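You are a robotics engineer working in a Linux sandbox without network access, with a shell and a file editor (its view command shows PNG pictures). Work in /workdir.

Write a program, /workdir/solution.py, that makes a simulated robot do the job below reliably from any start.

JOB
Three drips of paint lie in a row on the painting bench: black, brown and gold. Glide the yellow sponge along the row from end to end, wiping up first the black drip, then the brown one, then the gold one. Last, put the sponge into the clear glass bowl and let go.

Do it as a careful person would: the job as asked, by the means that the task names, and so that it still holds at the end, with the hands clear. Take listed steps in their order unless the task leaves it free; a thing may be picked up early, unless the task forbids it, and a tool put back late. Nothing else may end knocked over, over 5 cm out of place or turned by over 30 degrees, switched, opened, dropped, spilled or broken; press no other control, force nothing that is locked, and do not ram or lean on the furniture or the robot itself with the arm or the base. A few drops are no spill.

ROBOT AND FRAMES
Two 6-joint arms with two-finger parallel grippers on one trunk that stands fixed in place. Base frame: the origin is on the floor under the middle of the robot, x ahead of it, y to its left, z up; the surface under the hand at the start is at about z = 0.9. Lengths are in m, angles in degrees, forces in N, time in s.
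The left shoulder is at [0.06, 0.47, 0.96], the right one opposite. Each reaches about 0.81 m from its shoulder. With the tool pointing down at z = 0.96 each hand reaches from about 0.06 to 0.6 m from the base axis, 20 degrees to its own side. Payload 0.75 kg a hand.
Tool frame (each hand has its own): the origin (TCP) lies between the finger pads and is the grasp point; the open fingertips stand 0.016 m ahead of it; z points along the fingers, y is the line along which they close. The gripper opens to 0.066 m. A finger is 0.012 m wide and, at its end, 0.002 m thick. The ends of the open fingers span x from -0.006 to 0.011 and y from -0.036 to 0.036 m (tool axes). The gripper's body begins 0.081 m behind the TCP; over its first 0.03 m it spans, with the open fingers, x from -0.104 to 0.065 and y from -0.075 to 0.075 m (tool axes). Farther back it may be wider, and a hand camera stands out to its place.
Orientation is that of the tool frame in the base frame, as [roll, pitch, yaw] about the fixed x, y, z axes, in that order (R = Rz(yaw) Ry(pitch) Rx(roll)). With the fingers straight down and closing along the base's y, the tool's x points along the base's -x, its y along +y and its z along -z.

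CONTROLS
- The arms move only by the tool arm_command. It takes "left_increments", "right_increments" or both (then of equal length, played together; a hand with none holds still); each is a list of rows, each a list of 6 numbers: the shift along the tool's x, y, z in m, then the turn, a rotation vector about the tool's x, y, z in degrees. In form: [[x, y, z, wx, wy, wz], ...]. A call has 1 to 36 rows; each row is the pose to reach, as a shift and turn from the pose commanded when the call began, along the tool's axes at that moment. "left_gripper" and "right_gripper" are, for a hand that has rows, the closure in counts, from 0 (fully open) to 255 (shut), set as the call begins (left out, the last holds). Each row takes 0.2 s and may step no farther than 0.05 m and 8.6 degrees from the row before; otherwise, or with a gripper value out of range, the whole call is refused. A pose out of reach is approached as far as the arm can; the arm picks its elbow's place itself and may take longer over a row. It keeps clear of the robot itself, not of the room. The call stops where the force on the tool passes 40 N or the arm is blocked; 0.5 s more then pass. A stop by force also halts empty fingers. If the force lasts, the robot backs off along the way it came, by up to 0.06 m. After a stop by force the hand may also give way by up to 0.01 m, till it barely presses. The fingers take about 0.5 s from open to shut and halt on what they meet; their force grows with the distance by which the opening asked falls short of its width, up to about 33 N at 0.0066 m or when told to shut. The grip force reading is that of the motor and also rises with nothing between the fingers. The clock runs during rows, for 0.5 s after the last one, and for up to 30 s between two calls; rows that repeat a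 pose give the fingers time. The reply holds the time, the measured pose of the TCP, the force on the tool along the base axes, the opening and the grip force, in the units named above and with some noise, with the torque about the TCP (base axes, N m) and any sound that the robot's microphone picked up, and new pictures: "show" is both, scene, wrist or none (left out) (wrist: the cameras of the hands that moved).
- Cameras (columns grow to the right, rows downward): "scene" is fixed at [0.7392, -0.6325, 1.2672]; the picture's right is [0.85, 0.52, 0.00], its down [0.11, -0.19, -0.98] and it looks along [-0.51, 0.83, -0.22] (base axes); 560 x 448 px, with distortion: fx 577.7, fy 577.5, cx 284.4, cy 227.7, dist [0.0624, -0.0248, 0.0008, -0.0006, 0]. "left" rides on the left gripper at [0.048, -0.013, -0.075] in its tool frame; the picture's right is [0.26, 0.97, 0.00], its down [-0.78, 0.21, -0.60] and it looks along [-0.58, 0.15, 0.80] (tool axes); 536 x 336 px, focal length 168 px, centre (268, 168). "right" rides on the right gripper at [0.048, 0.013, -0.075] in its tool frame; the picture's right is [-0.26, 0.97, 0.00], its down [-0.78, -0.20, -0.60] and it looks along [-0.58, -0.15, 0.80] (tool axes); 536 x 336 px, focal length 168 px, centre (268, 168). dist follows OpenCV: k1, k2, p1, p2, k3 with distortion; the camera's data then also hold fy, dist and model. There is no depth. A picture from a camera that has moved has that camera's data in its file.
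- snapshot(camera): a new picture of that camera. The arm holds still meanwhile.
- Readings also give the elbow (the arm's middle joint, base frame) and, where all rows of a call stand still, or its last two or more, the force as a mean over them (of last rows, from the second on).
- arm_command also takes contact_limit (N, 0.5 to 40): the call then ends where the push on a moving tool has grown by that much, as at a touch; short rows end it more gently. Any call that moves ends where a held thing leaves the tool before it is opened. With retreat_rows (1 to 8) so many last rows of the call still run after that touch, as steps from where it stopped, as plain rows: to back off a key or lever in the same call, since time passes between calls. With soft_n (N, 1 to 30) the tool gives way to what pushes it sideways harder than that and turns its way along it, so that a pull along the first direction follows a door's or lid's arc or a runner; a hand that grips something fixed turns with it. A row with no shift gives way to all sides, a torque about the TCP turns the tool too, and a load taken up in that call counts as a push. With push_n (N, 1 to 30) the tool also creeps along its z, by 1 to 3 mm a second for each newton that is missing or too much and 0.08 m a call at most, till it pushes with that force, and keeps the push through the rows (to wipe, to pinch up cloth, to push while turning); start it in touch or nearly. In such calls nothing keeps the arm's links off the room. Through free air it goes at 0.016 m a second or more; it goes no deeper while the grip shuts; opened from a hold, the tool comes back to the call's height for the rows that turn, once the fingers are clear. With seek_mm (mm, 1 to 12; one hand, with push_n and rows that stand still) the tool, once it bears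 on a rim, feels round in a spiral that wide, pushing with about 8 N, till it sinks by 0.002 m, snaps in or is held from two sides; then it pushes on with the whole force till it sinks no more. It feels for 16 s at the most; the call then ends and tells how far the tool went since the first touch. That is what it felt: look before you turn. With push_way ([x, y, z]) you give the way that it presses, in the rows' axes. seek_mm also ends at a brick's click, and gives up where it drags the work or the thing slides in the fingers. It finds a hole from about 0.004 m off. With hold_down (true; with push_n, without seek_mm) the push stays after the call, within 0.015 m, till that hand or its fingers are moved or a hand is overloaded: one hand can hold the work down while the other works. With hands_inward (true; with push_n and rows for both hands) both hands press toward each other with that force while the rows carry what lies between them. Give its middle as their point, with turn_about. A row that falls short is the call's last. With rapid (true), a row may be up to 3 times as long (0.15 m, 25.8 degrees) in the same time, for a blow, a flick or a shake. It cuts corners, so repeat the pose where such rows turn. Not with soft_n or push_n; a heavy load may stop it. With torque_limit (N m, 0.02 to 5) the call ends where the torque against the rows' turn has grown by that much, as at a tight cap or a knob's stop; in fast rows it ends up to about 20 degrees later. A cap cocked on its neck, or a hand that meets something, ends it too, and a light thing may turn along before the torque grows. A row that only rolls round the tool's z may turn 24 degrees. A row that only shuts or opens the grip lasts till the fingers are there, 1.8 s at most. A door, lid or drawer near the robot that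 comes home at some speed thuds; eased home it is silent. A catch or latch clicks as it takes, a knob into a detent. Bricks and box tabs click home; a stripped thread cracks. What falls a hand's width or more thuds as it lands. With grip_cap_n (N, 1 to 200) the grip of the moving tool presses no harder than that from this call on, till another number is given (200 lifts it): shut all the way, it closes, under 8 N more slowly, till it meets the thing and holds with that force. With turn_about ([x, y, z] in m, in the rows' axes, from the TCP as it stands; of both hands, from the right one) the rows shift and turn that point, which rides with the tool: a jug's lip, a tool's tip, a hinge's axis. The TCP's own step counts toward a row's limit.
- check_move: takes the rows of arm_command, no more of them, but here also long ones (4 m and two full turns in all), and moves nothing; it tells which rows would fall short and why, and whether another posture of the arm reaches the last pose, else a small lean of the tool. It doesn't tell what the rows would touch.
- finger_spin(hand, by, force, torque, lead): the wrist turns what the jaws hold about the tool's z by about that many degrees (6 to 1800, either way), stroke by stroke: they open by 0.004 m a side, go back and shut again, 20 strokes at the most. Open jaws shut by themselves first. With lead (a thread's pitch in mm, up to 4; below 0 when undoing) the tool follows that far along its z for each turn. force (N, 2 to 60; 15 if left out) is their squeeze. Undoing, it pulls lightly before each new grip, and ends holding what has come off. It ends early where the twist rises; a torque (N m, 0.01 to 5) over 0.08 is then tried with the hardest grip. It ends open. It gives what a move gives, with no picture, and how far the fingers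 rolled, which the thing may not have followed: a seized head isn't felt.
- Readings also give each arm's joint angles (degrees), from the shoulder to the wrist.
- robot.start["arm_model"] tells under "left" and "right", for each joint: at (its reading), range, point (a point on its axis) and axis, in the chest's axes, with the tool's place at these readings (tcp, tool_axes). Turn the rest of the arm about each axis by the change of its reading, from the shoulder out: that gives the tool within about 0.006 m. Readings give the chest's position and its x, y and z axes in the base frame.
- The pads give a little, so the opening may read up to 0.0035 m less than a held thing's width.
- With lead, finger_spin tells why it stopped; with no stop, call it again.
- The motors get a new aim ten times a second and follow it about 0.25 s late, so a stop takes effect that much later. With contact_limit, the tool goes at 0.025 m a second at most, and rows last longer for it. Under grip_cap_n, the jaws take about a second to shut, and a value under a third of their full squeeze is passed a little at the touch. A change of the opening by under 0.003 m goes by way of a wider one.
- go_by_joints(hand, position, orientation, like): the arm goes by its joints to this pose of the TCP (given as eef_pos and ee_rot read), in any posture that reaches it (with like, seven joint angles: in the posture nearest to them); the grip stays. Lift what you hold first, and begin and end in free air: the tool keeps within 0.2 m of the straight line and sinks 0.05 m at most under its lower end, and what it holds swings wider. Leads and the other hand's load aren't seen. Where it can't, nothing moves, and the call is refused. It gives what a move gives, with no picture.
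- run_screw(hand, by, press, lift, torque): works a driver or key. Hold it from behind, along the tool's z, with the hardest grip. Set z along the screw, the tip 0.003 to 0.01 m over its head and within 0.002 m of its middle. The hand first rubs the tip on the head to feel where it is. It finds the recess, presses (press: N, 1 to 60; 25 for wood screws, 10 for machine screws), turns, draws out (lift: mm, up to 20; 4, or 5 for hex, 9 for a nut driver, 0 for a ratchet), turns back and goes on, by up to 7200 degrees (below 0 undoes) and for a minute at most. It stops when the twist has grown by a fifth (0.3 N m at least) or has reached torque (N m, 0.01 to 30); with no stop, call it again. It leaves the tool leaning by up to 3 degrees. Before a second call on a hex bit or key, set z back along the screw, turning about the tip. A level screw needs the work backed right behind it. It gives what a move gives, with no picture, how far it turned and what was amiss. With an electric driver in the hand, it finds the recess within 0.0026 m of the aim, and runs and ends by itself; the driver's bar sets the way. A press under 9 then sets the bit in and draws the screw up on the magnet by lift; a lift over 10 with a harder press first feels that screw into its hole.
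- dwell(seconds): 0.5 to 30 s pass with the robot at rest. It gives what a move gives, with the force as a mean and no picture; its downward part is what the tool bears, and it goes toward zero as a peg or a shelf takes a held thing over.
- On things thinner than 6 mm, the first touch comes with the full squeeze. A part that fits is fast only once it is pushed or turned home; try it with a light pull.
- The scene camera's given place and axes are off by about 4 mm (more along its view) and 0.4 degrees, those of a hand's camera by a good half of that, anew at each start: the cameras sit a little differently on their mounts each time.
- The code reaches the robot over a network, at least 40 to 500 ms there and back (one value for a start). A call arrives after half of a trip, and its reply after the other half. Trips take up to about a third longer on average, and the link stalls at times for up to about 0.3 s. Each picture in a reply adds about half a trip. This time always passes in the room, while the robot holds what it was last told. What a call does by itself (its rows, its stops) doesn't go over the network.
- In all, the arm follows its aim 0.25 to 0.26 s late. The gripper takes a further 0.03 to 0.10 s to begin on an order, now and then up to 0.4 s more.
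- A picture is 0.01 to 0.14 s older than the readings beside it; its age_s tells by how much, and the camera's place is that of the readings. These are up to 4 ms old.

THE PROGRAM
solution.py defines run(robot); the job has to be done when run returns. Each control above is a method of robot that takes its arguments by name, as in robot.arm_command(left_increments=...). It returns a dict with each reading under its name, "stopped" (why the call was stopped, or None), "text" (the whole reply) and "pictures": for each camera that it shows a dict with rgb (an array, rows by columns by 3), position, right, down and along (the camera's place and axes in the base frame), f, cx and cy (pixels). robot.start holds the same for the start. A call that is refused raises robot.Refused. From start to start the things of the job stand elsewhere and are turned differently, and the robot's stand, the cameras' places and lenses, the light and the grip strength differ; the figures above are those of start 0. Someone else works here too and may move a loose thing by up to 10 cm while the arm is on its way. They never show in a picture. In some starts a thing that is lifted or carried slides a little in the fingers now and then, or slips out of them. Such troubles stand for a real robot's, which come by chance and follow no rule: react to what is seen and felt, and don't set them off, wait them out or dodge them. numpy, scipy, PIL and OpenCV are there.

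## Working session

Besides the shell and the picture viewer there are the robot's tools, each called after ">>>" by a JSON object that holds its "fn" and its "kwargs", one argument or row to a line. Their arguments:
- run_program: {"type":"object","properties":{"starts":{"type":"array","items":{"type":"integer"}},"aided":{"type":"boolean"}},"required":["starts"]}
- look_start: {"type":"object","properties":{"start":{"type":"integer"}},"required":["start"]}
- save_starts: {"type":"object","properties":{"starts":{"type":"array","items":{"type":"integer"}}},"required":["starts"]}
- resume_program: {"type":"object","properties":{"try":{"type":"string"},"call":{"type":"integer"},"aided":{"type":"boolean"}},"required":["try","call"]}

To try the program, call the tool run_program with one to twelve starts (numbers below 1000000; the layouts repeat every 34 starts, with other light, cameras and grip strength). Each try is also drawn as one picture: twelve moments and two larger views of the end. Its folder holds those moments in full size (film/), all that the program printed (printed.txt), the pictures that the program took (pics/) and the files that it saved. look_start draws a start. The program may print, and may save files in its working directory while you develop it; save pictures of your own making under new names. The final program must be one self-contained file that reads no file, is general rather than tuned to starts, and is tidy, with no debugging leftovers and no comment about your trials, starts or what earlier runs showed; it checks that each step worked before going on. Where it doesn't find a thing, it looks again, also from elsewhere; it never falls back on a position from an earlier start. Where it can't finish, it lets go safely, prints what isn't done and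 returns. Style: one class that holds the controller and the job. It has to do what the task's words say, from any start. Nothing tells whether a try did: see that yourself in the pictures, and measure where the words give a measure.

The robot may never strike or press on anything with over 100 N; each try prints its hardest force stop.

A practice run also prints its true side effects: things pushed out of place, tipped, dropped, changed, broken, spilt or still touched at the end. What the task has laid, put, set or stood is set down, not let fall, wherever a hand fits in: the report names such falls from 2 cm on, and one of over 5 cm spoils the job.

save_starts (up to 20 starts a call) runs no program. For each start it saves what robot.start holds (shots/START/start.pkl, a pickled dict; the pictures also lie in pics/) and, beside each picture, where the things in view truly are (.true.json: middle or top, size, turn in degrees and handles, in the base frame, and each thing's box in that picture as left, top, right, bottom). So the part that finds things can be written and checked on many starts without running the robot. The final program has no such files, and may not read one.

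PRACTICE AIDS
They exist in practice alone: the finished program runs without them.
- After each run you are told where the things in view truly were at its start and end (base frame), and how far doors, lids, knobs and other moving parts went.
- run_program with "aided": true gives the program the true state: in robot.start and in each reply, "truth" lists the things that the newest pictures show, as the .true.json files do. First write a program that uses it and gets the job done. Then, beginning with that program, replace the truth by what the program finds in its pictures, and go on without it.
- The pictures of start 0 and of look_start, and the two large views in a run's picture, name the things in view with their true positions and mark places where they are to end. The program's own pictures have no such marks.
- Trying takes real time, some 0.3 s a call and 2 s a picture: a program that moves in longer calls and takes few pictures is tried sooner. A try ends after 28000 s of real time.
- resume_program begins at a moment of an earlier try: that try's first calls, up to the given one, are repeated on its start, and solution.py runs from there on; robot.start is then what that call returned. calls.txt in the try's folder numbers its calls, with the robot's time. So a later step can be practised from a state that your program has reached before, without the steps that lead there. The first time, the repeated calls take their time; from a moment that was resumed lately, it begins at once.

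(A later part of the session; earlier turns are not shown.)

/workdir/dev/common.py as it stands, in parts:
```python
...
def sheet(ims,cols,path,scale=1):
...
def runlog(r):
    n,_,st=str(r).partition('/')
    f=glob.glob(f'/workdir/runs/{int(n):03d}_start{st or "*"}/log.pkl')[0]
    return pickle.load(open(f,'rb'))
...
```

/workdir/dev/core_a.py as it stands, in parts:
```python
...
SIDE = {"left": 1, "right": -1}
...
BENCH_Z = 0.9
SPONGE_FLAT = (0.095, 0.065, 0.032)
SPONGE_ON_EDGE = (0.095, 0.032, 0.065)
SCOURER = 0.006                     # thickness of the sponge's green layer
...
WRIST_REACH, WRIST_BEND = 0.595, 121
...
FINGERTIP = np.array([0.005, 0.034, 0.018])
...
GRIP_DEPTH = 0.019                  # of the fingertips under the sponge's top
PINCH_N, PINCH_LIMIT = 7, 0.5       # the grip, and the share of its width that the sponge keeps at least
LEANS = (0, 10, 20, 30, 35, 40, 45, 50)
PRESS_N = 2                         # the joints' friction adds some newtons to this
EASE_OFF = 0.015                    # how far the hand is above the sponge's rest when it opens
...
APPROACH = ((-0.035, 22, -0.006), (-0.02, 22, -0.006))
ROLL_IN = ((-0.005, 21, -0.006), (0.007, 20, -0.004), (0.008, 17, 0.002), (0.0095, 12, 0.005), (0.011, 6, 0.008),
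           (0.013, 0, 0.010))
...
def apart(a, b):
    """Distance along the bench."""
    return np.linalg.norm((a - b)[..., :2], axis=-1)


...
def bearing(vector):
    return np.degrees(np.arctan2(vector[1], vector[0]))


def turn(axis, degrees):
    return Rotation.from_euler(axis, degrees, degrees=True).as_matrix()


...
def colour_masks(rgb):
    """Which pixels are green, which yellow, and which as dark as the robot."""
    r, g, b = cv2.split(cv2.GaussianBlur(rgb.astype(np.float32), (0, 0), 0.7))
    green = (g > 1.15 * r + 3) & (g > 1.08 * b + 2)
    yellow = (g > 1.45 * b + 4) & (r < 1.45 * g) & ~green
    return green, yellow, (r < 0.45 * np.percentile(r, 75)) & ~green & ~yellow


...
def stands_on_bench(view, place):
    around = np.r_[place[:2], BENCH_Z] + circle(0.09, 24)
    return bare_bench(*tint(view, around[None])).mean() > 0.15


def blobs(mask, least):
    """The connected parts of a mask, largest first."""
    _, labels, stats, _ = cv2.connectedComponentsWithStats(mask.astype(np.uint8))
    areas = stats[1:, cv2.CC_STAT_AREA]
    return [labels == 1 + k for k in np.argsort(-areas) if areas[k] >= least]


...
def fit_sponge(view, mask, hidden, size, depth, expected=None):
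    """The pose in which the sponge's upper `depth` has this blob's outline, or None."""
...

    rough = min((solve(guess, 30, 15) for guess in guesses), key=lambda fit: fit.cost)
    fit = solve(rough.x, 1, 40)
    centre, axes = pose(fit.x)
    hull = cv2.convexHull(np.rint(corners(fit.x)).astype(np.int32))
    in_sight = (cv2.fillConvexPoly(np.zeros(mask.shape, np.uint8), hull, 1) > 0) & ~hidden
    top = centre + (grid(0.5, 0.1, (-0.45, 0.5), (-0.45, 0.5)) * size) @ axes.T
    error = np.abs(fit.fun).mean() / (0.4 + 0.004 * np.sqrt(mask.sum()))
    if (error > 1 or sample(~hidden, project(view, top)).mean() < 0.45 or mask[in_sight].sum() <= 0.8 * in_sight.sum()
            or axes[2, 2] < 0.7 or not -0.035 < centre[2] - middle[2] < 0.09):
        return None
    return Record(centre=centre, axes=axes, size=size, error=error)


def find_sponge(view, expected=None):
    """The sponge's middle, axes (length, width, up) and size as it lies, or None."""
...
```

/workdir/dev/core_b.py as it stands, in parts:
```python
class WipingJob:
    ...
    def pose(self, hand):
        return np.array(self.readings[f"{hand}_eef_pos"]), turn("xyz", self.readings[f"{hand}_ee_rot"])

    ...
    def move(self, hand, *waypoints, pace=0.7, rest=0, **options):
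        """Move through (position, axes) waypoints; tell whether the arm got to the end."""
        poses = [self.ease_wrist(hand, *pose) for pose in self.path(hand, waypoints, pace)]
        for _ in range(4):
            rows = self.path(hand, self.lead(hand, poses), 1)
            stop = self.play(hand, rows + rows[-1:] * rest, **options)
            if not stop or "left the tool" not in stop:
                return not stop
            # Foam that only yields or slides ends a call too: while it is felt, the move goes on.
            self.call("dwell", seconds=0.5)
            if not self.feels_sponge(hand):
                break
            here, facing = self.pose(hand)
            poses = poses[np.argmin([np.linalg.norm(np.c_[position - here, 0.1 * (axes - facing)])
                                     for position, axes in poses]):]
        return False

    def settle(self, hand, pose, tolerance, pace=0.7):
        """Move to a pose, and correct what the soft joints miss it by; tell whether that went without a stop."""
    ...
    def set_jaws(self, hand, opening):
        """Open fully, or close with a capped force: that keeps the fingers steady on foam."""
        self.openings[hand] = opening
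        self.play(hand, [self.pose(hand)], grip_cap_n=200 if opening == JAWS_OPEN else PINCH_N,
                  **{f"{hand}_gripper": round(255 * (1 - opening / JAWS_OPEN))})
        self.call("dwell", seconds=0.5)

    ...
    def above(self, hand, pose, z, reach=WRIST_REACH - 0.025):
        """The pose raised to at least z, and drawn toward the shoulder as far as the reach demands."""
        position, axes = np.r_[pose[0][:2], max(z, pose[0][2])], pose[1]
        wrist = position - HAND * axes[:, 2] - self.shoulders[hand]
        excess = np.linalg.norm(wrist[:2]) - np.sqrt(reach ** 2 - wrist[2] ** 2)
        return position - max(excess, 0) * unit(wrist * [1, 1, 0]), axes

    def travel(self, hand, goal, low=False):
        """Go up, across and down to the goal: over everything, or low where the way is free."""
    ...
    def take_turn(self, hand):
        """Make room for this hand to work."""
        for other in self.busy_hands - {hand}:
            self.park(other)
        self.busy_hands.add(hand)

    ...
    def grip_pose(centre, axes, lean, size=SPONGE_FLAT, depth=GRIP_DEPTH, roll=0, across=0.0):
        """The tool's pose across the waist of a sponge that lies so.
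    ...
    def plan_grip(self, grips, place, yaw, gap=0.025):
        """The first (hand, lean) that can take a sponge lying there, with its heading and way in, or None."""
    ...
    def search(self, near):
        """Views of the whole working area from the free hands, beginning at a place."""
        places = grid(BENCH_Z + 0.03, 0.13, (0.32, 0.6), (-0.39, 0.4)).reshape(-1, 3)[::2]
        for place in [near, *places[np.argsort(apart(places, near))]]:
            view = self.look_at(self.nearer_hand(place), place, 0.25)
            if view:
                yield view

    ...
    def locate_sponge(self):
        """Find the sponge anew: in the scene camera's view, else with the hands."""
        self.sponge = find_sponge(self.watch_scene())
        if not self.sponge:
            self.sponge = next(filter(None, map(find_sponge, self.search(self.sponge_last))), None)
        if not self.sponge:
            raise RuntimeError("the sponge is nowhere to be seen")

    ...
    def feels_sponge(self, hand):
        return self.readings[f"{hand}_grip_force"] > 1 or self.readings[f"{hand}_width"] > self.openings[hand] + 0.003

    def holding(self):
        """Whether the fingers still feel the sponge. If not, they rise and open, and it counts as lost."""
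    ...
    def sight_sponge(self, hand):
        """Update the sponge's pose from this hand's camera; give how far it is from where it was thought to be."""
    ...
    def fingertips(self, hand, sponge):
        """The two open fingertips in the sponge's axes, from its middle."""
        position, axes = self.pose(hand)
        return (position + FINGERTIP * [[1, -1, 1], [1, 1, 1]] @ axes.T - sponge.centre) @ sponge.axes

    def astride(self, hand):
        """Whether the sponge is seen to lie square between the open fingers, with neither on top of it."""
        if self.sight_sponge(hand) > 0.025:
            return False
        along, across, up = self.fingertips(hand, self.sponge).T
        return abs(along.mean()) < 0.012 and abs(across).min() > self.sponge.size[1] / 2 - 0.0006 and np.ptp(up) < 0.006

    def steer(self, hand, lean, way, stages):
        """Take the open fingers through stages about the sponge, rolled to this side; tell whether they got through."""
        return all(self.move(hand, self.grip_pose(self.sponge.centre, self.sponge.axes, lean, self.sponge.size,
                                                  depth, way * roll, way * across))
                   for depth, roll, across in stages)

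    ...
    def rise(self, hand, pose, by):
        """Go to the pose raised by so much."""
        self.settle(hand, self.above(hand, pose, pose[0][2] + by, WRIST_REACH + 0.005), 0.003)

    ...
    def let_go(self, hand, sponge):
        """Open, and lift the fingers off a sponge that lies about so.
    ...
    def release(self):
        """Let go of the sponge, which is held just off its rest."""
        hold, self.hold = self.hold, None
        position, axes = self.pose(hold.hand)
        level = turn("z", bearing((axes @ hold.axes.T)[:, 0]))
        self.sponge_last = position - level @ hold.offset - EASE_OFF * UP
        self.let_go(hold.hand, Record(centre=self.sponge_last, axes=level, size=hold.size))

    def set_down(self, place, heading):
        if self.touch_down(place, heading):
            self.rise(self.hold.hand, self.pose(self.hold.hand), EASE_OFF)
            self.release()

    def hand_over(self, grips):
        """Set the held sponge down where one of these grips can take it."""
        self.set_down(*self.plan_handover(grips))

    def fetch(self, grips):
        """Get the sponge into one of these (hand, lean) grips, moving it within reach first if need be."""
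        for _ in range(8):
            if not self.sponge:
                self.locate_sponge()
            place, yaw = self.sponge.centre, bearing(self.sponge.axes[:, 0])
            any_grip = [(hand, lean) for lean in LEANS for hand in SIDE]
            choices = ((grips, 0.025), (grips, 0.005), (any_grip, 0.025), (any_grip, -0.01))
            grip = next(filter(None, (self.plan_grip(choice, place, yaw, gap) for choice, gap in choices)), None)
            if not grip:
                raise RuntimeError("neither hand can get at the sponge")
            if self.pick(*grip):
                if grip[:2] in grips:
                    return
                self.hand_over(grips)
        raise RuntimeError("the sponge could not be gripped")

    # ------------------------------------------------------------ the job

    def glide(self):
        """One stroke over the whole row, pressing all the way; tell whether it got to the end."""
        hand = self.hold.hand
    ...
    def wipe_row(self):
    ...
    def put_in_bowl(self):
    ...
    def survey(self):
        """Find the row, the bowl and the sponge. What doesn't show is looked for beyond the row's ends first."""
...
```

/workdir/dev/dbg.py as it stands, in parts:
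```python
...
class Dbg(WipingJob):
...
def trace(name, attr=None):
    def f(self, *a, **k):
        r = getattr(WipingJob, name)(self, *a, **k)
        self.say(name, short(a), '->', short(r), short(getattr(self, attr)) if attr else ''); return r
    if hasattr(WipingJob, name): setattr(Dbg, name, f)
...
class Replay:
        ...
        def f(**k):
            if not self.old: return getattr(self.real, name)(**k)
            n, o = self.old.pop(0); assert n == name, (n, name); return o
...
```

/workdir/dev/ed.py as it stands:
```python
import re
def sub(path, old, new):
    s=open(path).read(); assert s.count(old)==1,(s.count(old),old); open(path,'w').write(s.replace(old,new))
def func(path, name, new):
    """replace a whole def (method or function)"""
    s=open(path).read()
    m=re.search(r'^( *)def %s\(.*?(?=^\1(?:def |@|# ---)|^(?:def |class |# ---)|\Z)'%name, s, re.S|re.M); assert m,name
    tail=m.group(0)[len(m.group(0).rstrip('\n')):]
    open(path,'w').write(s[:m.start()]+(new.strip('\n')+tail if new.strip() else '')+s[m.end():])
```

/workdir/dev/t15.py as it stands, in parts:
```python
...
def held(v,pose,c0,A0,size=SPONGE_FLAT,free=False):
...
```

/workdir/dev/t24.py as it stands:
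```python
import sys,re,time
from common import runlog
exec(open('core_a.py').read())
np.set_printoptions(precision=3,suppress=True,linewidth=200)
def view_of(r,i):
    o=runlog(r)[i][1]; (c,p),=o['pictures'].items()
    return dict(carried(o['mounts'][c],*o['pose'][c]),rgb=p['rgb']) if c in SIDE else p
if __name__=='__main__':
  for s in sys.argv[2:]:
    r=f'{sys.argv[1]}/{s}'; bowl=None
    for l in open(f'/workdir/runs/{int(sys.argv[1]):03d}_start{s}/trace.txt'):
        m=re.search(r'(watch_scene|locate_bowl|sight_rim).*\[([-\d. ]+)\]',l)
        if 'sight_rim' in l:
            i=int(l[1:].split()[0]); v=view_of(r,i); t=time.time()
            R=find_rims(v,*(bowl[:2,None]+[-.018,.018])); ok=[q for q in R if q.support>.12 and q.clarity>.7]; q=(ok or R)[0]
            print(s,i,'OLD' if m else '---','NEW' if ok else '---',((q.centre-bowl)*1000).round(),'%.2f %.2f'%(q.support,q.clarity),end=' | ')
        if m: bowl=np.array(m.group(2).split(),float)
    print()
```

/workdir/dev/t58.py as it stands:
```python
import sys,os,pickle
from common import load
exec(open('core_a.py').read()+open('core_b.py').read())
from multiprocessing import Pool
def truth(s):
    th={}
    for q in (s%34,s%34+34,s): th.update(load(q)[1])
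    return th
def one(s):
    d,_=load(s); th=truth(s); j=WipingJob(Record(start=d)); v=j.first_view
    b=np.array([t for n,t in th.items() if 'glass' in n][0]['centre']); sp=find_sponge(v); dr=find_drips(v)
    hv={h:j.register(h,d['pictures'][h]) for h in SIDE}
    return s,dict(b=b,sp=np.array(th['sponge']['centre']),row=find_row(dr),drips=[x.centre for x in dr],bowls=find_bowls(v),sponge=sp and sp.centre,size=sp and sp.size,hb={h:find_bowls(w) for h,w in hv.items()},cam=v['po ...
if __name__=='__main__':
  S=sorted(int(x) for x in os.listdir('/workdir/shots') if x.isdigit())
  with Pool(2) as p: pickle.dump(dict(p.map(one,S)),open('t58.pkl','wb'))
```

```bash
cd /workdir/dev; python3 - <<'E'
from common import *
for r,i,h in (('56/188182',75,'right'),('56/105',71,'right'),('45/18',24,'left'),('45/18',58,'right'),('42/62',69,'right')):
    L=runlog(r); print(r,[(L[k][0][:3],L[k][1].get('time_s'),L[k][1].get(h+'_width'),L[k][1].get(h+'_grip_force')) for k in range(i-1,i+4)])
E
cat > t63.py <<'E'
# depth of the fingertips by the last sighting, at the pinch
from t24 import *
import glob
from multiprocessing import Pool
def one(f):
    n=int(f.split('/')[3][:3]); s=re.search(r'start(\d+)',f).group(1); r=f'{n}/{s}'; T=open(f).read(); L=runlog(r); out=[]
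    for m in re.finditer(r'\[(\d+) [\d.]+\] pick \((\w+),(\d+).*True',T):
        p,h,lean=int(m.group(1)),m.group(2),int(m.group(3))
        ks=[int(x) for x in re.findall(r'\[(\d+) [\d.]+\] sight_sponge',T[:m.start()])[-2:]]; res=[]
        tr=lambda i:np.array([x['centre'] for x in L[i][1]['truth'] if x['name']=='sponge'][0])
        for k in ks:
            P,A=L[k][1]['pose'][h]; sp=find_sponge(view_of(r,k),Record(centre=tr(k),axes=turn('z',bearing(A[:,1])-90)))
            o=L[p][1]; pos,ax=np.array(o[h+'_eef_pos']),turn('xyz',o[h+'_ee_rot'])
            tips=(pos+FINGERTIP*[[1,-1,1],[1,1,1]]@ax.T-sp.centre)@sp.axes; res+=list(16-1000*tips[:,2])
        w=min(L[i][1][h+'_width'] for i in range(p,p+6) if h+'_width' in L[i][1])
        out.append((r,h[0]+str(lean),[lean,*res,w*1000]))
    runlog.cache_clear(); return out
F=[f for n in sys.argv[1:] for f in sorted(glob.glob(f'/workdir/runs/{int(n):03d}_*/trace.txt'))]
with Pool(2) as p: O=sum(p.map(one,F),[])
A=np.array([o[2] for o in O]); print(np.percentile(A,[0,10,50,90,100],0)); print(np.corrcoef(A[A[:,0]<25].T)[-1],np.corrcoef(A[A[:,0]>25].T)[-1])
for o in sorted(O,key=lambda o:o[2][-1])[:12]: print(o[0],o[1],np.round(o[2][1:]))
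for o in O:
    if o[1] in('r50','r45'): print(o[0],o[1],np.round(o[2][1:]))
E
python3 t63.py 39 42 44 45 56
```

```text
56/188182 [('arm', 94.9, 0.045, 4.3), ('dwe', 96.1, 0.045, 4.1), ('sna', None, None, None), ('arm', 98.4, 0.0315, 2.4), ('arm', 99.2, 0.0335, 2.1)]
56/105 [('arm', 107.3, 0.0462, 4.6), ('dwe', 108.7, 0.0421, 5.2), ('sna', None, None, None), ('arm', 111.2, 0.0381, 5.6), ('arm', 114.6, 0.0371, 5.7)]
45/18 [('arm', 26.8, 0.0469, 4.7), ('dwe', 27.9, 0.0438, 5.3), ('arm', 29.7, 0.0492, 3.7), ('arm', 32.3, 0.0403, 4.9), ('arm', 33.2, 0.0386, 5.8)]
45/18 [('arm', 68.4, 0.0502, 4.4), ('dwe', 69.5, 0.0466, 4.6), ('sna', None, None, None), ('arm', 71.6, 0.0424, 5.5), ('arm', 73.0, 0.0415, 5.5)]
42/62 [('arm', 85.5, 0.0484, 4.7), ('dwe', 86.7, 0.044, 4.8), ('sna', None, None, None), ('arm', 88.7, 0.0383, 5.2), ('arm', 93.0, 0.0383, 5.3)]
[[ 0.    12.122 12.048 14.135 14.755 31.5  ]
 [ 0.    14.3   14.666 17.06  17.067 42.56 ]
 [ 0.    20.621 20.964 20.084 20.15  46.9  ]
 [50.    24.613 24.664 21.588 21.488 51.82 ]
 [50.    28.805 29.479 23.299 23.294 53.2  ]]
[-0.11   0.094  0.105  0.319  0.302  1.   ] [0.475 0.238 0.113 0.582 0.58  1.   ]
56/188182 r50 [17. 22. 14. 15. 32.]
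56/105 r0 [13. 14. 17. 17. 37.]
45/18 l0 [22. 21. 19. 19. 38.]
42/62 r0 [17. 19. 17. 18. 38.]
56/105 l20 [24. 24. 21. 21. 39.]
45/18 r0 [22. 23. 21. 21. 40.]
44/2 r0 [17. 17. 17. 17. 41.]
42/60 l0 [19. 20. 17. 17. 41.]
42/60 r0 [14. 15. 18. 19. 41.]
39/55 r0 [24. 24. 22. 22. 41.]
45/18 r30 [21. 20. 17. 17. 42.]
44/9 r0 [24. 24. 20. 20. 42.]
39/49 r50 [25. 25. 21. 21. 51.]
39/52 r50 [24. 23. 19. 19. 53.]
42/52 r50 [22. 22. 16. 17. 53.]
42/60 r50 [27. 27. 21. 20. 51.]
44/3307 r45 [28. 29. 20. 20. 50.]
44/43 r45 [27. 28. 21. 21. 50.]
56/128 r45 [28. 27. 20. 20. 50.]
56/188182 r50 [17. 22. 14. 15. 32.]
```

```bash
cd /workdir/dev; cat > t64.py <<'E'
from t24 import *
from common import sheet
v=view_of('56/188182',98); rgb=v['rgb']; green,yellow,dark=colour_masks(rgb)
whole = ndimage.binary_closing(green | yellow, np.ones((3, 3)))
sm=cv2.GaussianBlur(rgb.astype(np.float32),(0,0),.7); q=sm[...,0]/(sm[...,1]+1)
b=blobs(whole,200)[0]; print(np.histogram(q[b&yellow],np.arange(.9,1.5,.04)))
gold=q>1.1*np.median(q[b&yellow]); m=ndimage.binary_opening(b&~gold,iterations=2)
ex=Record(centre=np.array([0.506,-0.107,0.932]),axes=turn('z',-43))
for mm in (b,blobs(m,200)[0]):
  for size in (SPONGE_FLAT,SPONGE_ON_EDGE):
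    f=fit_sponge(v,mm,dark,size,size[2]-.001,ex); print(f and (f.centre,f.error,f.size))
sheet([rgb[:150,100:300]]+[(x[:150,100:300]*255).astype(np.uint8) for x in (b,m)],3,'/workdir/out/a.png',2)
E
python3 t64.py; grep -l "size=(0.095,0.032" ../runs/*/trace.txt | head
```

```text
(array([  21,   21,   24,   29,   37,  140, 1003,  190, 1444,  244,  112,  502,    5,    0]), array([0.9 , 0.94, 0.98, 1.02, 1.06, 1.1 , 1.14, 1.18, 1.22, 1.26, 1.3 , 1.34, 1.38, 1.42, 1.46]))
None
None
None
None
../runs/031_start41/trace.txt
../runs/056_start188182/trace.txt
```

View /workdir/out/a.png

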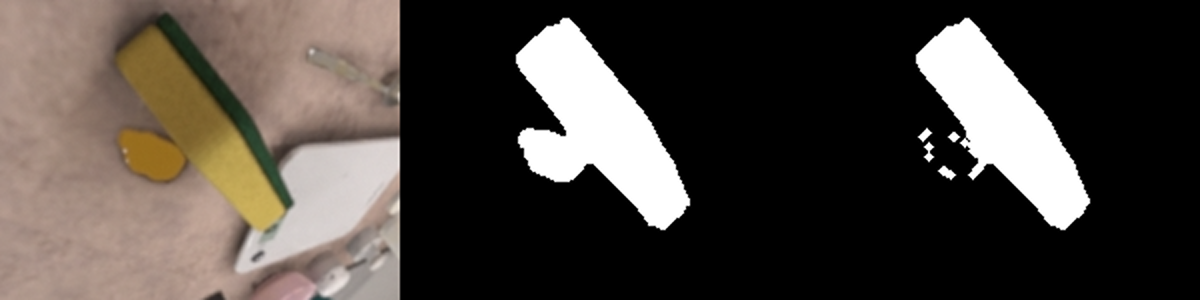

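```bash
cd /workdir/dev; cat >> t64.py <<'E'
g=ndimage.binary_dilation(ndimage.binary_erosion(yellow&(q>1.08*np.median(q[b&yellow])),iterations=2),iterations=7)
mm=blobs(whole&~g,200)[0]
src=open('core_a.py').read().replace("    if (error > 1 or","    print('  ',round(error,2),centre,axes[2,2],mask[in_sight].sum()/in_sight.sum())\n    if (error > 1 or"); exec(src)
for m_,h_ in ((b,dark),(mm,dark|g)):
  for size in (SPONGE_FLAT,SPONGE_ON_EDGE):
    f=fit_sponge(v,m_,h_,size,size[2]-.001,ex); print(f and (f.centre,f.error,f.size))
E
python3 t64.py | tail -8; grep -n "pick\|size=" ../runs/031_start41/trace.txt | cut -c1-160 | head -12;  grep -ln "0.032, 0.065\|0.032,0.065" ../runs/*/trace.txt
```

```text
   5.9 [ 0.511 -0.128  0.911] 0.164009982952536 0.884852487890797
None
   5.61 [ 0.508 -0.125  0.911] 0.9843366516239236 0.858843537414966
None
   0.39 [ 0.506 -0.123  0.919] 0.06390075523953659 0.9606380241831747
None
   0.37 [ 0.505 -0.122  0.918] 0.9967767581847148 0.9140758873929009
(array([ 0.505, -0.122,  0.918]), np.float64(0.36605188858952725), (0.095, 0.032, 0.065))
11:[5 9.5] pick (left,50,289.939,1) -> False 
35:[27 30.9] pick (left,50,291.352,1) -> True 
101:[79 89.9] pick (right,0,127.532,-1) -> False 
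120:[97 113.7] pick (right,0,312.018,1) -> True 
155:[130 139.8] let_go (right,0,{centre=[ 0.475 -0.339  0.957] axes=[ 0.   0.  13.5] size=(0.095,0.032,0.065)}) -> None 
../runs/019_start9/trace.txt
../runs/031_start41/trace.txt
../runs/056_start188182/trace.txt
```

```bash
cd /workdir/dev; ./tr 31 41 95 103; python3 - <<'E'
from ed import *
func('core_a.py','find_sponge','''def cut_outs(rgb, green, yellow, dark):
    """(blob, what hides it) for the largest green and yellow blobs, also less any redder paint that joins them."""
    redness = ndimage.gaussian_filter(rgb[..., 0] / (rgb[..., 1] + 1.0), 0.7)
    for blob in blobs(ndimage.binary_closing(green | yellow, np.ones((3, 3))), 200)[:4]:
        yield blob, dark
        if (blob & yellow).any():
            paint = ndimage.binary_erosion(blob & (redness > 1.08 * np.median(redness[blob & yellow])), iterations=2)
            paint = ndimage.binary_dilation(paint, iterations=7)
            yield from ((rest, dark | paint) for rest in blobs(blob & ~paint, 200)[:1] if paint.any())


def find_sponge(view, expected=None):
    """The sponge's middle, axes (length, width, up) and size as it lies, or None."""
    green, yellow, dark = colour_masks(view["rgb"])
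    fits = [fit_sponge(view, blob, dark, SPONGE_FLAT, SCOURER, expected) for blob in blobs(green, 120)[:4]]
    if not any(fits):
        fits = [fit_sponge(view, blob, hidden, size, size[2] - 0.001, expected)
                for blob, hidden in cut_outs(view["rgb"], green, yellow, dark)
                for size in (SPONGE_FLAT, SPONGE_ON_EDGE)]
        fits = [fit for fit in fits if fit and (expected and apart(fit.centre, expected.centre) < 0.03
                                                or stands_on_bench(view, fit.centre))]
    return min(filter(None, fits), key=lambda fit: fit.error, default=None)
''')
func('core_b.py','pick','''    def sink_in(self, hand, lean):
        """Lower the open fingers beside the sponge to the grip's depth; tell whether they got there."""
        def aim(depth):
            return self.grip_pose(self.sponge.centre, self.sponge.axes, lean, self.sponge.size, depth)

        def shortfall():
            return self.fingertips(hand, self.sponge)[:, 2].mean() - self.sponge.size[2] / 2 + GRIP_DEPTH

        if not (self.move(hand, aim(GRIP_DEPTH - 0.003)) and self.settle(hand, aim(GRIP_DEPTH), 0.003)):
            return False
        return all(shortfall() < 0.001 or self.move(hand, aim(GRIP_DEPTH + 0.001)) for _ in range(2))

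    def pinch(self, hand, lean):
        """Close on the sponge and try the grip with a small lift; tell whether it is firm."""
        self.set_jaws(hand, PINCH_LIMIT * self.sponge.size[1])
        self.bare |= apart(self.bench_cells, self.sponge.centre) < 0.075
        position, axes = self.pose(hand)
        level = turn("z", bearing(self.sponge.axes[:, 0]))
        self.hold = Record(hand=hand, lean=lean, z=self.sponge.centre[2], size=self.sponge.size,
                           offset=(position - self.sponge.centre) @ level, axes=level.T @ axes)
        self.rise(hand, (position, axes), EASE_OFF)
        if self.holding() and not self.feels_sponge(hand, firm=3):
            self.release()
        return self.holding()

    def pick(self, hand, lean, heading, way):
        """Bring the open fingers round the sponge, by sight, and pinch it; tell whether it is held.

        The jaws barely span it. So one finger goes down beside it first and nudges it along,
        which leaves all the room there is to the other finger as the hand rolls upright.
        """
        self.take_turn(hand)
        self.sponge.axes = turn("z", heading)
        position, axes = self.grip_pose(self.sponge.centre, self.sponge.axes, lean, self.sponge.size, -0.055, 22 * way)
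        back = 0.05 * np.tan(np.radians(lean)) * self.sponge.axes[:, 0]
        self.travel(hand, self.above(hand, (position - back, axes), BENCH_Z, WRIST_REACH))
        if not (self.sight_sponge(hand) < 0.04 and self.steer(hand, lean, way, APPROACH)
                and self.sight_sponge(hand) < 0.012):
            return False
        before = self.sponge
        if self.steer(hand, lean, way, ROLL_IN) and self.astride(hand) and self.sink_in(hand, lean):
            return self.pinch(hand, lean)
        self.let_go(hand, before)
        return False
''')
func('core_b.py','feels_sponge','''    def feels_sponge(self, hand, firm=1):
        """Whether the jaws are held apart, or press with more than `firm` newtons."""
        return (self.readings[f"{hand}_width"] > self.openings[hand] + 0.003
                or self.readings[f"{hand}_grip_force"] > firm)
''')
func('core_b.py','fetch','''    def fetch(self, grips):
        """Get the sponge into one of these (hand, lean) grips, moving it within reach first if need be."""
        any_grip, failed = [(hand, lean) for lean in LEANS for hand in SIDE], []
        for _ in range(12):
            if not self.sponge:
                self.locate_sponge()
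            place, yaw = self.sponge.centre, bearing(self.sponge.axes[:, 0])
            plans = (self.plan_grip([grip for grip in choice if failed.count(grip) < 2], place, yaw, gap)
                     for choice, gap in ((grips, 0.025), (grips, 0.005), (any_grip, 0.025), (any_grip, -0.01)))
            plan = next(filter(None, plans), None)
            if not plan:
                raise RuntimeError("neither hand can get at the sponge")
            if not self.pick(*plan):
                failed.append(plan[:2])
            elif plan[:2] in grips:
                return
            else:
                self.hand_over(grips)
                failed.clear()
        raise RuntimeError("the sponge could not be gripped")
''')
E
cat > t65.py <<'E'
from t24 import *
ex=Record(centre=np.array([0.506,-0.107,0.932]),axes=turn('z',-43))
for i in (98,102,106,110,126):
    t=time.time(); f=find_sponge(view_of('56/188182',i),ex); print(f and (f.centre,round(f.error,2),f.size),round(time.time()-t,2))
E
python3 t65.py; cat core_a.py core_b.py dbg.py > ../solution.py; awk 'length>120' core_a.py core_b.py
```

```text
95 . r 1 [0.4381,-0.1559,0.9648] [-177.6,-6.3,129.6] F [19.5,14.9,2.7] 0.0657 0.0 [0.434,-0.15,0.932]
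96 . r 1 [0.4382,-0.1561,0.9656] [-178.0,-6.5,129.6] F [14.8,11.8,0.6] 0.0208 5.2 [0.434,-0.15,0.932]
97 pick (right,0,312.018,1) -> True 
97 SHIFT bowl [0.097 -0.024 0. ]
98 . r 3 [0.4303,-0.1621,1.0524] [-177.7,-6.4,129.2] F [-1.3,-1.1,-9.2] 0.0207 4.1 [0.427,-0.155,1.019]
99 . r 11 [0.4757,-0.3124,1.0884] [-178.8,-6.8,-166.4] F [-1.7,-0.5,-9.3] 0.0207 4.9 [0.469,-0.314,1.057]
100 . r 2 [0.5028,-0.3044,1.094] [-178.1,-5.7,-166.8] F [-27.4,-11.0,-16.5] 0.0207 4.8 [0.497,-0.306,1.062]
101 sight_rim (view) -> True [0.478 -0.34 0.981]
102 . r 2 [0.4883,-0.3352,1.073] [-177.9,-7.1,-167.0] F [27.4,9.5,10.2] 0.0207 4.2 [0.482,-0.338,1.042]
103 . r 1 [0.4859,-0.3375,1.0592] [-178.3,-6.6,-166.5] F [25.9,9.0,9.2] 0.0207 4.2 [0.48,-0.34,1.028]
(array([ 0.505, -0.122,  0.918]), np.float64(0.37), (0.095, 0.032, 0.065)) 0.64
(array([ 0.504, -0.122,  0.917]), np.float64(0.36), (0.095, 0.032, 0.065)) 0.6
(array([ 0.504, -0.121,  0.917]), np.float64(0.35), (0.095, 0.032, 0.065)) 0.55
(array([ 0.503, -0.122,  0.916]), np.float64(0.35), (0.095, 0.032, 0.065)) 0.59
(array([ 0.504, -0.122,  0.917]), np.float64(0.33), (0.095, 0.032, 0.065)) 0.56
```

```bash
cd /workdir/dev; cat > exp_weak.py <<'E'

def EXP(j):
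    j.survey()
    n = []
    plain = j.sink_in
    def sink(hand, lean):
        global GRIP_DEPTH
        if (hand, lean) in n: return plain(hand, lean)
        n.append((hand, lean)); GRIP_DEPTH = 0.011
        try: return plain(hand, lean)
        finally: GRIP_DEPTH = 0.019
    j.sink_in = sink
    j.wipe_row(); j.put_in_bowl()
E
cat core_a.py core_b.py dbg.py exp_weak.py > ../solution.py; python3 t58.py; python3 t59.py | grep sponge
```

```text
sponge missed 4 false []
```

>>> {"fn": "run_program", "kwargs": {
  "starts": [188182,135,144,500043,114,176],
  "aided": true
}}

```text
start 188182: the program ran to its end; ended at 182 s after 156 calls; force stops 0; side effects: none; picture: runs/057_start188182/film.png
truly, at the start (base frame, m): sponge middle [0.537, 0.265, 0.916]; glass test bowl middle [0.449, -0.395, 0.94], turned 83.0 degrees; kitchen scale tare button middle [0.614, -0.275, 0.919], slid to -0.0 (shut 0.0, open 0.002); mint green paintbrush middle [0.637, 0.555, 0.904], turned -12.0 degrees
truly, at the end (base frame, m): sponge middle [0.449, -0.395, 0.941]; glass test bowl middle [0.449, -0.395, 0.94], turned 83.0 degrees; kitchen scale tare button middle [0.614, -0.275, 0.919], slid to -0.0 (shut 0.0, open 0.002)
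truly, parts that move: kitchen scale tare button slides from 0 (shut) to 2 (open) mm: -0 at the start, -0 to -0 on the way, -0 at the end; turntable plate turns from 0 (shut) to 360 (open) degrees: 0 at the start, 0 to 0 on the way, 0 at the end; airbrush power button slides from 0 (shut) to 2 (open) mm: -0 at the start, -0 to -0 on the way, -0 at the end; dial turns from 0 (shut) to 355 (open) degrees: 0 at the start, 0 to 0 on the way, 0 at the end

start 135: the program ran to its end; ended at 132 s after 110 calls; force stops 0; side effects: none; picture: runs/057_start135/film.png
truly, at the start (base frame, m): sponge middle [0.41, 0.269, 0.916]; glass test bowl middle [0.424, -0.3, 0.94], turned 88.0 degrees; blue mould plunger middle [0.59, 0.105, 0.932], turned -90.0 degrees; kitchen scale tare button middle [0.564, -0.225, 0.919], slid to -0.0 (shut 0.0, open 0.002); teaspoon middle [0.605, -0.035, 0.907], turned -6.0 degrees
truly, at the end (base frame, m): sponge middle [0.424, -0.299, 0.941]; glass test bowl middle [0.424, -0.3, 0.94], turned 88.0 degrees; mint green paintbrush middle [0.587, 0.605, 0.904], turned -12.0 degrees; shower steamer middle [0.63, -0.525, 0.921], turned -90.0 degrees; shower steamer middle [0.63, -0.6, 0.921], turned -90.0 degrees; kitchen scale tare button middle [0.564, -0.225, 0.919], slid to -0.0 (shut 0.0, open 0.002); pink weighing bowl middle [0.65, -0.355, 0.926], turned -90.0 degrees
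truly, parts that move: kitchen scale tare button slides from 0 (shut) to 2 (open) mm: -0 at the start, -0 to -0 on the way, -0 at the end; turntable plate turns from 0 (shut) to 360 (open) degrees: 0 at the start, 0 to 0 on the way, 0 at the end; dial turns from 0 (shut) to 355 (open) degrees: 0 at the start, 0 to 0 on the way, 0 at the end

start 144: the program ran to its end; ended at 118 s after 109 calls; force stops 0; side effects: none; picture: runs/057_start144/film.png
truly, at the start (base frame, m): sponge middle [0.37, 0.371, 0.916]; glass test bowl middle [0.368, -0.232, 0.94], turned -100.0 degrees; blue mould plunger middle [0.59, 0.205, 0.932], turned -90.0 degrees; shower steamer middle [0.63, -0.5, 0.921], turned -90.0 degrees; shower steamer middle [0.63, -0.425, 0.921], turned -90.0 degrees; blue mould sleeve middle [0.65, 0.31, 0.937], turned -90.0 degrees; teaspoon middle [0.605, 0.065, 0.907], turned -6.0 degrees
truly, at the end (base frame, m): sponge middle [0.368, -0.232, 0.942]; glass test bowl middle [0.368, -0.232, 0.94], turned -100.0 degrees; shower steamer middle [0.63, -0.5, 0.921], turned -90.0 degrees; shower steamer middle [0.63, -0.425, 0.921], turned -90.0 degrees; blue mould sleeve middle [0.65, 0.31, 0.937], turned -90.0 degrees; mint green paintbrush middle [0.587, 0.705, 0.904], turned -12.0 degrees
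truly, parts that move: kitchen scale tare button slides from 0 (shut) to 2 (open) mm: -0 at the start, -0 to -0 on the way, -0 at the end; turntable plate turns from 0 (shut) to 360 (open) degrees: 0 at the start, 0 to 0 on the way, 0 at the end; dial turns from 0 (shut) to 355 (open) degrees: 0 at the start, 0 to 0 on the way, 0 at the end

start 500043: the program ran to its end; ended at 135 s after 111 calls; force stops 0; side effects: none; picture: runs/057_start500043/film.png
truly, at the start (base frame, m): sponge middle [0.589, 0.321, 0.916]; glass test bowl middle [0.471, -0.233, 0.94], turned -39.0 degrees
truly, at the end (base frame, m): sponge middle [0.472, -0.233, 0.941]; glass test bowl middle [0.471, -0.233, 0.94], turned -39.0 degrees
truly, parts that move: kitchen scale tare button slides from 0 (shut) to 2 (open) mm: -0 at the start, -0 to -0 on the way, -0 at the end; turntable plate turns from 0 (shut) to 360 (open) degrees: 0 at the start, 0 to 0 on the way, 0 at the end; dial turns from 0 (shut) to 355 (open) degrees: 0 at the start, 0 to 0 on the way, 0 at the end

start 114: the program ran to its end; ended at 122 s after 111 calls; force stops 0; side effects: none; picture: runs/057_start114/film.png
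truly, at the start (base frame, m): sponge middle [0.478, 0.314, 0.916]; glass test bowl middle [0.322, -0.305, 0.94], turned -6.0 degrees; kitchen scale tare button middle [0.564, -0.225, 0.919], slid to -0.0 (shut 0.0, open 0.002); blue mould plunger middle [0.59, 0.105, 0.932], turned -90.0 degrees; teaspoon middle [0.605, -0.035, 0.907], turned -6.0 degrees
truly, at the end (base frame, m): sponge middle [0.322, -0.305, 0.941]; glass test bowl middle [0.322, -0.305, 0.94], turned -6.0 degrees; shower steamer middle [0.63, -0.525, 0.921], turned -90.0 degrees; shower steamer middle [0.63, -0.6, 0.921], turned -90.0 degrees; kitchen scale tare button middle [0.564, -0.225, 0.919], slid to -0.0 (shut 0.0, open 0.002); pink weighing bowl middle [0.65, -0.355, 0.926], turned -90.0 degrees
truly, parts that move: kitchen scale tare button slides from 0 (shut) to 2 (open) mm: -0 at the start, -0 to -0 on the way, -0 at the end; dial turns from 0 (shut) to 355 (open) degrees: 0 at the start, 0 to 0 on the way, 0 at the end

start 176: the program ran to its end; ended at 171 s after 142 calls; force stops 0; side effects: none; picture: runs/057_start176/film.png
truly, at the start (base frame, m): sponge middle [0.351, 0.188, 0.916]; glass test bowl middle [0.402, -0.381, 0.94], turned 150.0 degrees; kitchen scale tare button middle [0.564, -0.275, 0.919], slid to -0.0 (shut 0.0, open 0.002); mint green paintbrush middle [0.587, 0.555, 0.904], turned -12.0 degrees; kitchen scale middle [0.65, -0.22, 0.909], turned -90.0 degrees; teaspoon middle [0.605, -0.085, 0.907], turned -6.0 degrees
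truly, at the end (base frame, m): sponge middle [0.402, -0.381, 0.941]; glass test bowl middle [0.402, -0.381, 0.94], turned 150.0 degrees; mint green paintbrush middle [0.587, 0.555, 0.904], turned -12.0 degrees; kitchen scale tare button middle [0.564, -0.275, 0.919], slid to -0.0 (shut 0.0, open 0.002); shower steamer middle [0.63, -0.575, 0.921], turned -90.0 degrees; pink weighing bowl middle [0.65, -0.405, 0.926], turned -90.0 degrees
truly, parts that move: kitchen scale tare button slides from 0 (shut) to 2 (open) mm: -0 at the start, -0 to -0 on the way, -0 at the end; dial turns from 0 (shut) to 355 (open) degrees: 0 at the start, 0 to 0 on the way, 0 at the end
```

```bash
cd /workdir/dev; n=$(ls ../runs | tail -1 | cut -c1-3); echo $n; python3 t41.py $n; python3 t62.py $n | cut -c1-130
```

```text
057
114:o l50^G-13_0+C r0B+oI
135:ooS l50^G-21_+oC r0B+oI
144:ooS l30_G-27_+C r0B+oI
176:o l0_+ r40_G-30_+oC r0B+oI
188182:ooooo l0_+ r50_G-34_+C r0B+oI
500043:ooS l40_G-36_+C r0B+oI
14
[[0.0342 3.7    0.0338 3.9    0.0338 3.7   ]
 [0.0344 3.804  0.0339 3.952  0.0339 3.83  ]
 [0.0346 3.96   0.034  4.03   0.034  4.025 ]
 [0.035  4.1    0.0342 4.1    0.0341 4.23  ]
 [0.0359 4.3    0.0347 4.15   0.0347 4.375 ]
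 [0.0374 4.6    0.0362 4.45   0.0361 5.55  ]
 [0.0405 4.775  0.0391 4.775  0.0393 7.075 ]
 [0.0417 5.2    0.0417 5.8    0.0421 7.6   ]]
057/114 26 l50 G z0.944/0.926 41/5.1 38/6 37/5 37/6 37/5 37/6 37/6 37/6 38/7 38/8 38/7
057/114 85 r0  z0.950/0.927 36/5.2 34/6 34/5 34/6 34/6 34/5 34/6 34/6 34/6 34/6 34/6 34/6
057/135 31 l50 G z0.950/0.928 41/4.7 36/6 35/6 35/6 35/6 35/6 35/6 35/6 35/7 35/7 35/7
057/135 84 r0  z0.953/0.927 36/4.8 34/5 34/5 34/5 34/5 34/5 34/5 34/5 34/5 34/5 34/5 34/6
057/144 30 l30 G z0.952/0.926 38/4.3 38/4 38/4 38/4 38/5 38/4 38/4 38/4 39/7 39/7 39/8
057/144 83 r0  z0.960/0.932 36/3.7 36/4 36/4 36/4 36/4 35/4 34/5 34/5 34/4 34/4 34/5 34/4
057/176 26 l0  z0.955/0.927 36/4.1 36/5 36/4 36/5 36/4 36/5 36/5 36/4 36/4
057/176 61 r40 G z0.964/0.935 35/4.6 35/4 35/4 35/4 35/4 35/4 35/5 36/6 36/6 36/6 35/7 35/7 35/7
057/176 118 r0  z0.956/0.928 34/5.0 34/4 34/5 34/4 34/4 34/5 34/4 34/4 34/4 34/4 34/5
057/188182 42 l0  z0.946/0.925 42/4.4 42/4 42/4 42/4 42/4 42/4 42/4 42/5 42/5 42/4
057/188182 78 r50 G z0.958/0.925 40/4.6 40/4 40/4 40/4 40/4 40/4 40/4 40/5 40/6 40/6 41/8 41/8 41/7
057/188182 130 r0  z0.952/0.924 40/4.6 40/4 40/5 40/4 40/4 40/5 40/4 40/4 40/5 40/4 40/4 40/5
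057/500043 32 l40 G z0.962/0.933 42/4.1 42/5 42/4 42/4 42/4 42/5 42/4 42/4 42/4 42/4 42/6 42/6 42/6
057/500043 87 r0  z0.953/0.926 37/4.3 36/4 36/4 36/4 36/4 36/5 36/5 36/5 36/4 36/4 36/4
```

```bash
cd /workdir/dev; python3 - <<'E'
from ed import *
sub('core_a.py','''LEANS = (0,''','''FIRM_N = 3                          # jaws at their limit that press with less have the sponge by its edge only
LEANS = (0,''')
func('core_b.py','feels_sponge','''    def feels_sponge(self, hand, force=1):
        """Whether the jaws are held apart, or press with more than this force."""
        return (self.readings[f"{hand}_width"] > self.openings[hand] + 0.003
                or self.readings[f"{hand}_grip_force"] > force)
''')
sub('core_b.py','self.feels_sponge(hand, firm=3)','self.feels_sponge(hand, FIRM_N)')
sub('core_b.py','''            return False
        for stops in (stroke[1:2]''','''            return False
        if not self.feels_sponge(hand, FIRM_N):
            self.set_down(*stroke[0])
            return False
        for stops in (stroke[1:2]''')
E
cat > exp_weak.py <<'E'

def EXP(j):
    j.survey()
    n = [0]
    plain = j.feels_sponge
    def feels(hand, force=1):
        if force > 1:
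            n[0] += 1
            if n[0] in (1, 3): return False
        return plain(hand, force)
    if j.row[1][1] > 0.02: j.feels_sponge = feels
    j.wipe_row(); j.put_in_bowl()
E
cat core_a.py core_b.py dbg.py exp_weak.py > ../solution.py; cp core_a.py core_a.v8; cp core_b.py core_b.v8; for s in 196 500000 500022 500024 198 ; do echo $((s%34)); done
```

```text
26
30
18
20
28
```

>>> {"fn": "run_program", "kwargs": {
  "starts": [188182,196,500000,500022,500024,198],
  "aided": true
}}

```text
start 188182: the program ran to its end; ended at 187 s after 160 calls; force stops 0; side effects: none; picture: runs/058_start188182/film.png
truly, at the start (base frame, m): sponge middle [0.537, 0.265, 0.916]; glass test bowl middle [0.449, -0.395, 0.94], turned 83.0 degrees; kitchen scale tare button middle [0.614, -0.275, 0.919], slid to -0.0 (shut 0.0, open 0.002); mint green paintbrush middle [0.637, 0.555, 0.904], turned -12.0 degrees
truly, at the end (base frame, m): sponge middle [0.448, -0.395, 0.94]; glass test bowl middle [0.449, -0.395, 0.94], turned 83.0 degrees; kitchen scale tare button middle [0.614, -0.275, 0.919], slid to -0.0 (shut 0.0, open 0.002)
truly, parts that move: kitchen scale tare button slides from 0 (shut) to 2 (open) mm: -0 at the start, -0 to -0 on the way, -0 at the end; turntable plate turns from 0 (shut) to 360 (open) degrees: 0 at the start, 0 to 0 on the way, 0 at the end; airbrush power button slides from 0 (shut) to 2 (open) mm: -0 at the start, -0 to -0 on the way, -0 at the end; dial turns from 0 (shut) to 355 (open) degrees: 0 at the start, 0 to 0 on the way, 0 at the end

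start 196: the program ran to its end; ended at 181 s after 144 calls; force stops 0; side effects: none; picture: runs/058_start196/film.png
truly, at the start (base frame, m): sponge middle [0.537, 0.265, 0.916]; glass test bowl middle [0.449, -0.395, 0.94], turned 83.0 degrees; mint green paintbrush middle [0.637, 0.555, 0.904], turned -12.0 degrees
truly, at the end (base frame, m): sponge middle [0.448, -0.395, 0.94]; glass test bowl middle [0.449, -0.395, 0.94], turned 83.0 degrees
truly, parts that move: kitchen scale tare button slides from 0 (shut) to 2 (open) mm: -0 at the start, -0 to -0 on the way, -0 at the end; turntable plate turns from 0 (shut) to 360 (open) degrees: 0 at the start, 0 to 0 on the way, 0 at the end; airbrush power button slides from 0 (shut) to 2 (open) mm: -0 at the start, -0 to -0 on the way, -0 at the end; dial turns from 0 (shut) to 355 (open) degrees: 0 at the start, 0 to 0 on the way, 0 at the end

start 500000: the program ran to its end; ended at 175 s after 174 calls; force stops 0; side effects: none; picture: runs/058_start500000/film.png
truly, at the start (base frame, m): sponge middle [0.474, 0.342, 0.916]; glass test bowl middle [0.349, -0.206, 0.94], turned -12.0 degrees; blue mould plunger middle [0.59, 0.155, 0.932], turned -90.0 degrees; blue mould sleeve middle [0.65, 0.26, 0.937], turned -90.0 degrees; teaspoon middle [0.605, 0.015, 0.907], turned -6.0 degrees
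truly, at the end (base frame, m): sponge middle [0.353, -0.209, 0.937]; glass test bowl middle [0.349, -0.206, 0.94], turned -12.0 degrees; shower steamer middle [0.63, -0.475, 0.921], turned -90.0 degrees; shower steamer middle [0.63, -0.55, 0.921], turned -90.0 degrees
truly, parts that move: kitchen scale tare button slides from 0 (shut) to 2 (open) mm: -0 at the start, -0 to -0 on the way, -0 at the end; turntable plate turns from 0 (shut) to 360 (open) degrees: 0 at the start, 0 to 0 on the way, 0 at the end; dial turns from 0 (shut) to 355 (open) degrees: 0 at the start, 0 to 0 on the way, 0 at the end

start 500022: the program ran to its end; ended at 187 s after 148 calls; force stops 0; side effects: none; picture: runs/058_start500022/film.png
truly, at the start (base frame, m): sponge middle [0.345, 0.217, 0.916]; glass test bowl middle [0.361, -0.349, 0.94], turned 76.0 degrees; kitchen scale tare button middle [0.564, -0.325, 0.919], slid to -0.0 (shut 0.0, open 0.002); mint green paintbrush middle [0.587, 0.505, 0.904], turned -12.0 degrees; blue mould plunger middle [0.59, 0.005, 0.932], turned -90.0 degrees; teaspoon middle [0.605, -0.135, 0.907], turned -6.0 degrees; kitchen scale middle [0.65, -0.27, 0.909], turned -90.0 degrees
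truly, at the end (base frame, m): sponge middle [0.364, -0.351, 0.94]; glass test bowl middle [0.361, -0.349, 0.94], turned 76.0 degrees; mint green paintbrush middle [0.587, 0.505, 0.904], turned -12.0 degrees; kitchen scale tare button middle [0.564, -0.325, 0.919], slid to -0.0 (shut 0.0, open 0.002); pink weighing bowl middle [0.65, -0.455, 0.926], turned -90.0 degrees; shower steamer middle [0.63, -0.625, 0.921], turned -90.0 degrees
truly, parts that move: kitchen scale tare button slides from 0 (shut) to 2 (open) mm: -0 at the start, -0 to -0 on the way, -0 at the end; turntable plate turns from 0 (shut) to 360 (open) degrees: 0 at the start, 0 to 0 on the way, 0 at the end; dial turns from 0 (shut) to 355 (open) degrees: 0 at the start, 0 to 0 on the way, 0 at the end

start 500024: the program ran to its end; ended at 116 s after 102 calls; force stops 0; side effects: none; picture: runs/058_start500024/film.png
truly, at the start (base frame, m): sponge middle [0.328, 0.255, 0.916]; glass test bowl middle [0.361, -0.345, 0.94], turned -142.0 degrees; kitchen scale tare button middle [0.564, -0.225, 0.919], slid to -0.0 (shut 0.0, open 0.002); mint green paintbrush middle [0.587, 0.605, 0.904], turned -12.0 degrees; teaspoon middle [0.605, -0.035, 0.907], turned -6.0 degrees; blue mould plunger middle [0.59, 0.105, 0.932], turned -90.0 degrees
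truly, at the end (base frame, m): sponge middle [0.361, -0.344, 0.941]; glass test bowl middle [0.361, -0.345, 0.94], turned -142.0 degrees; shower steamer middle [0.63, -0.525, 0.921], turned -90.0 degrees; shower steamer middle [0.63, -0.6, 0.921], turned -90.0 degrees; kitchen scale tare button middle [0.564, -0.225, 0.919], slid to -0.0 (shut 0.0, open 0.002); pink weighing bowl middle [0.65, -0.355, 0.926], turned -90.0 degrees
truly, parts that move: kitchen scale tare button slides from 0 (shut) to 2 (open) mm: -0 at the start, -0 to -0 on the way, -0 at the end; dial turns from 0 (shut) to 355 (open) degrees: 0 at the start, 0 to 0 on the way, 0 at the end

start 198: the program ran to its end; ended at 225 s after 196 calls; force stops 0; side effects: none; picture: runs/058_start198/film.png
truly, at the start (base frame, m): sponge middle [0.383, 0.255, 0.916]; glass test bowl middle [0.423, -0.287, 0.94], turned -18.0 degrees; kitchen scale tare button middle [0.614, -0.175, 0.919], slid to -0.0 (shut 0.0, open 0.002); blue mould plunger middle [0.64, 0.155, 0.932], turned -90.0 degrees
truly, at the end (base frame, m): sponge middle [0.423, -0.287, 0.942]; glass test bowl middle [0.423, -0.287, 0.94], turned -18.0 degrees
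truly, parts that move: kitchen scale tare button slides from 0 (shut) to 2 (open) mm: -0 at the start, -0 to -0 on the way, -0 at the end; dial turns from 0 (shut) to 355 (open) degrees: 0 at the start, 0 to 0 on the way, 0 at the end
```

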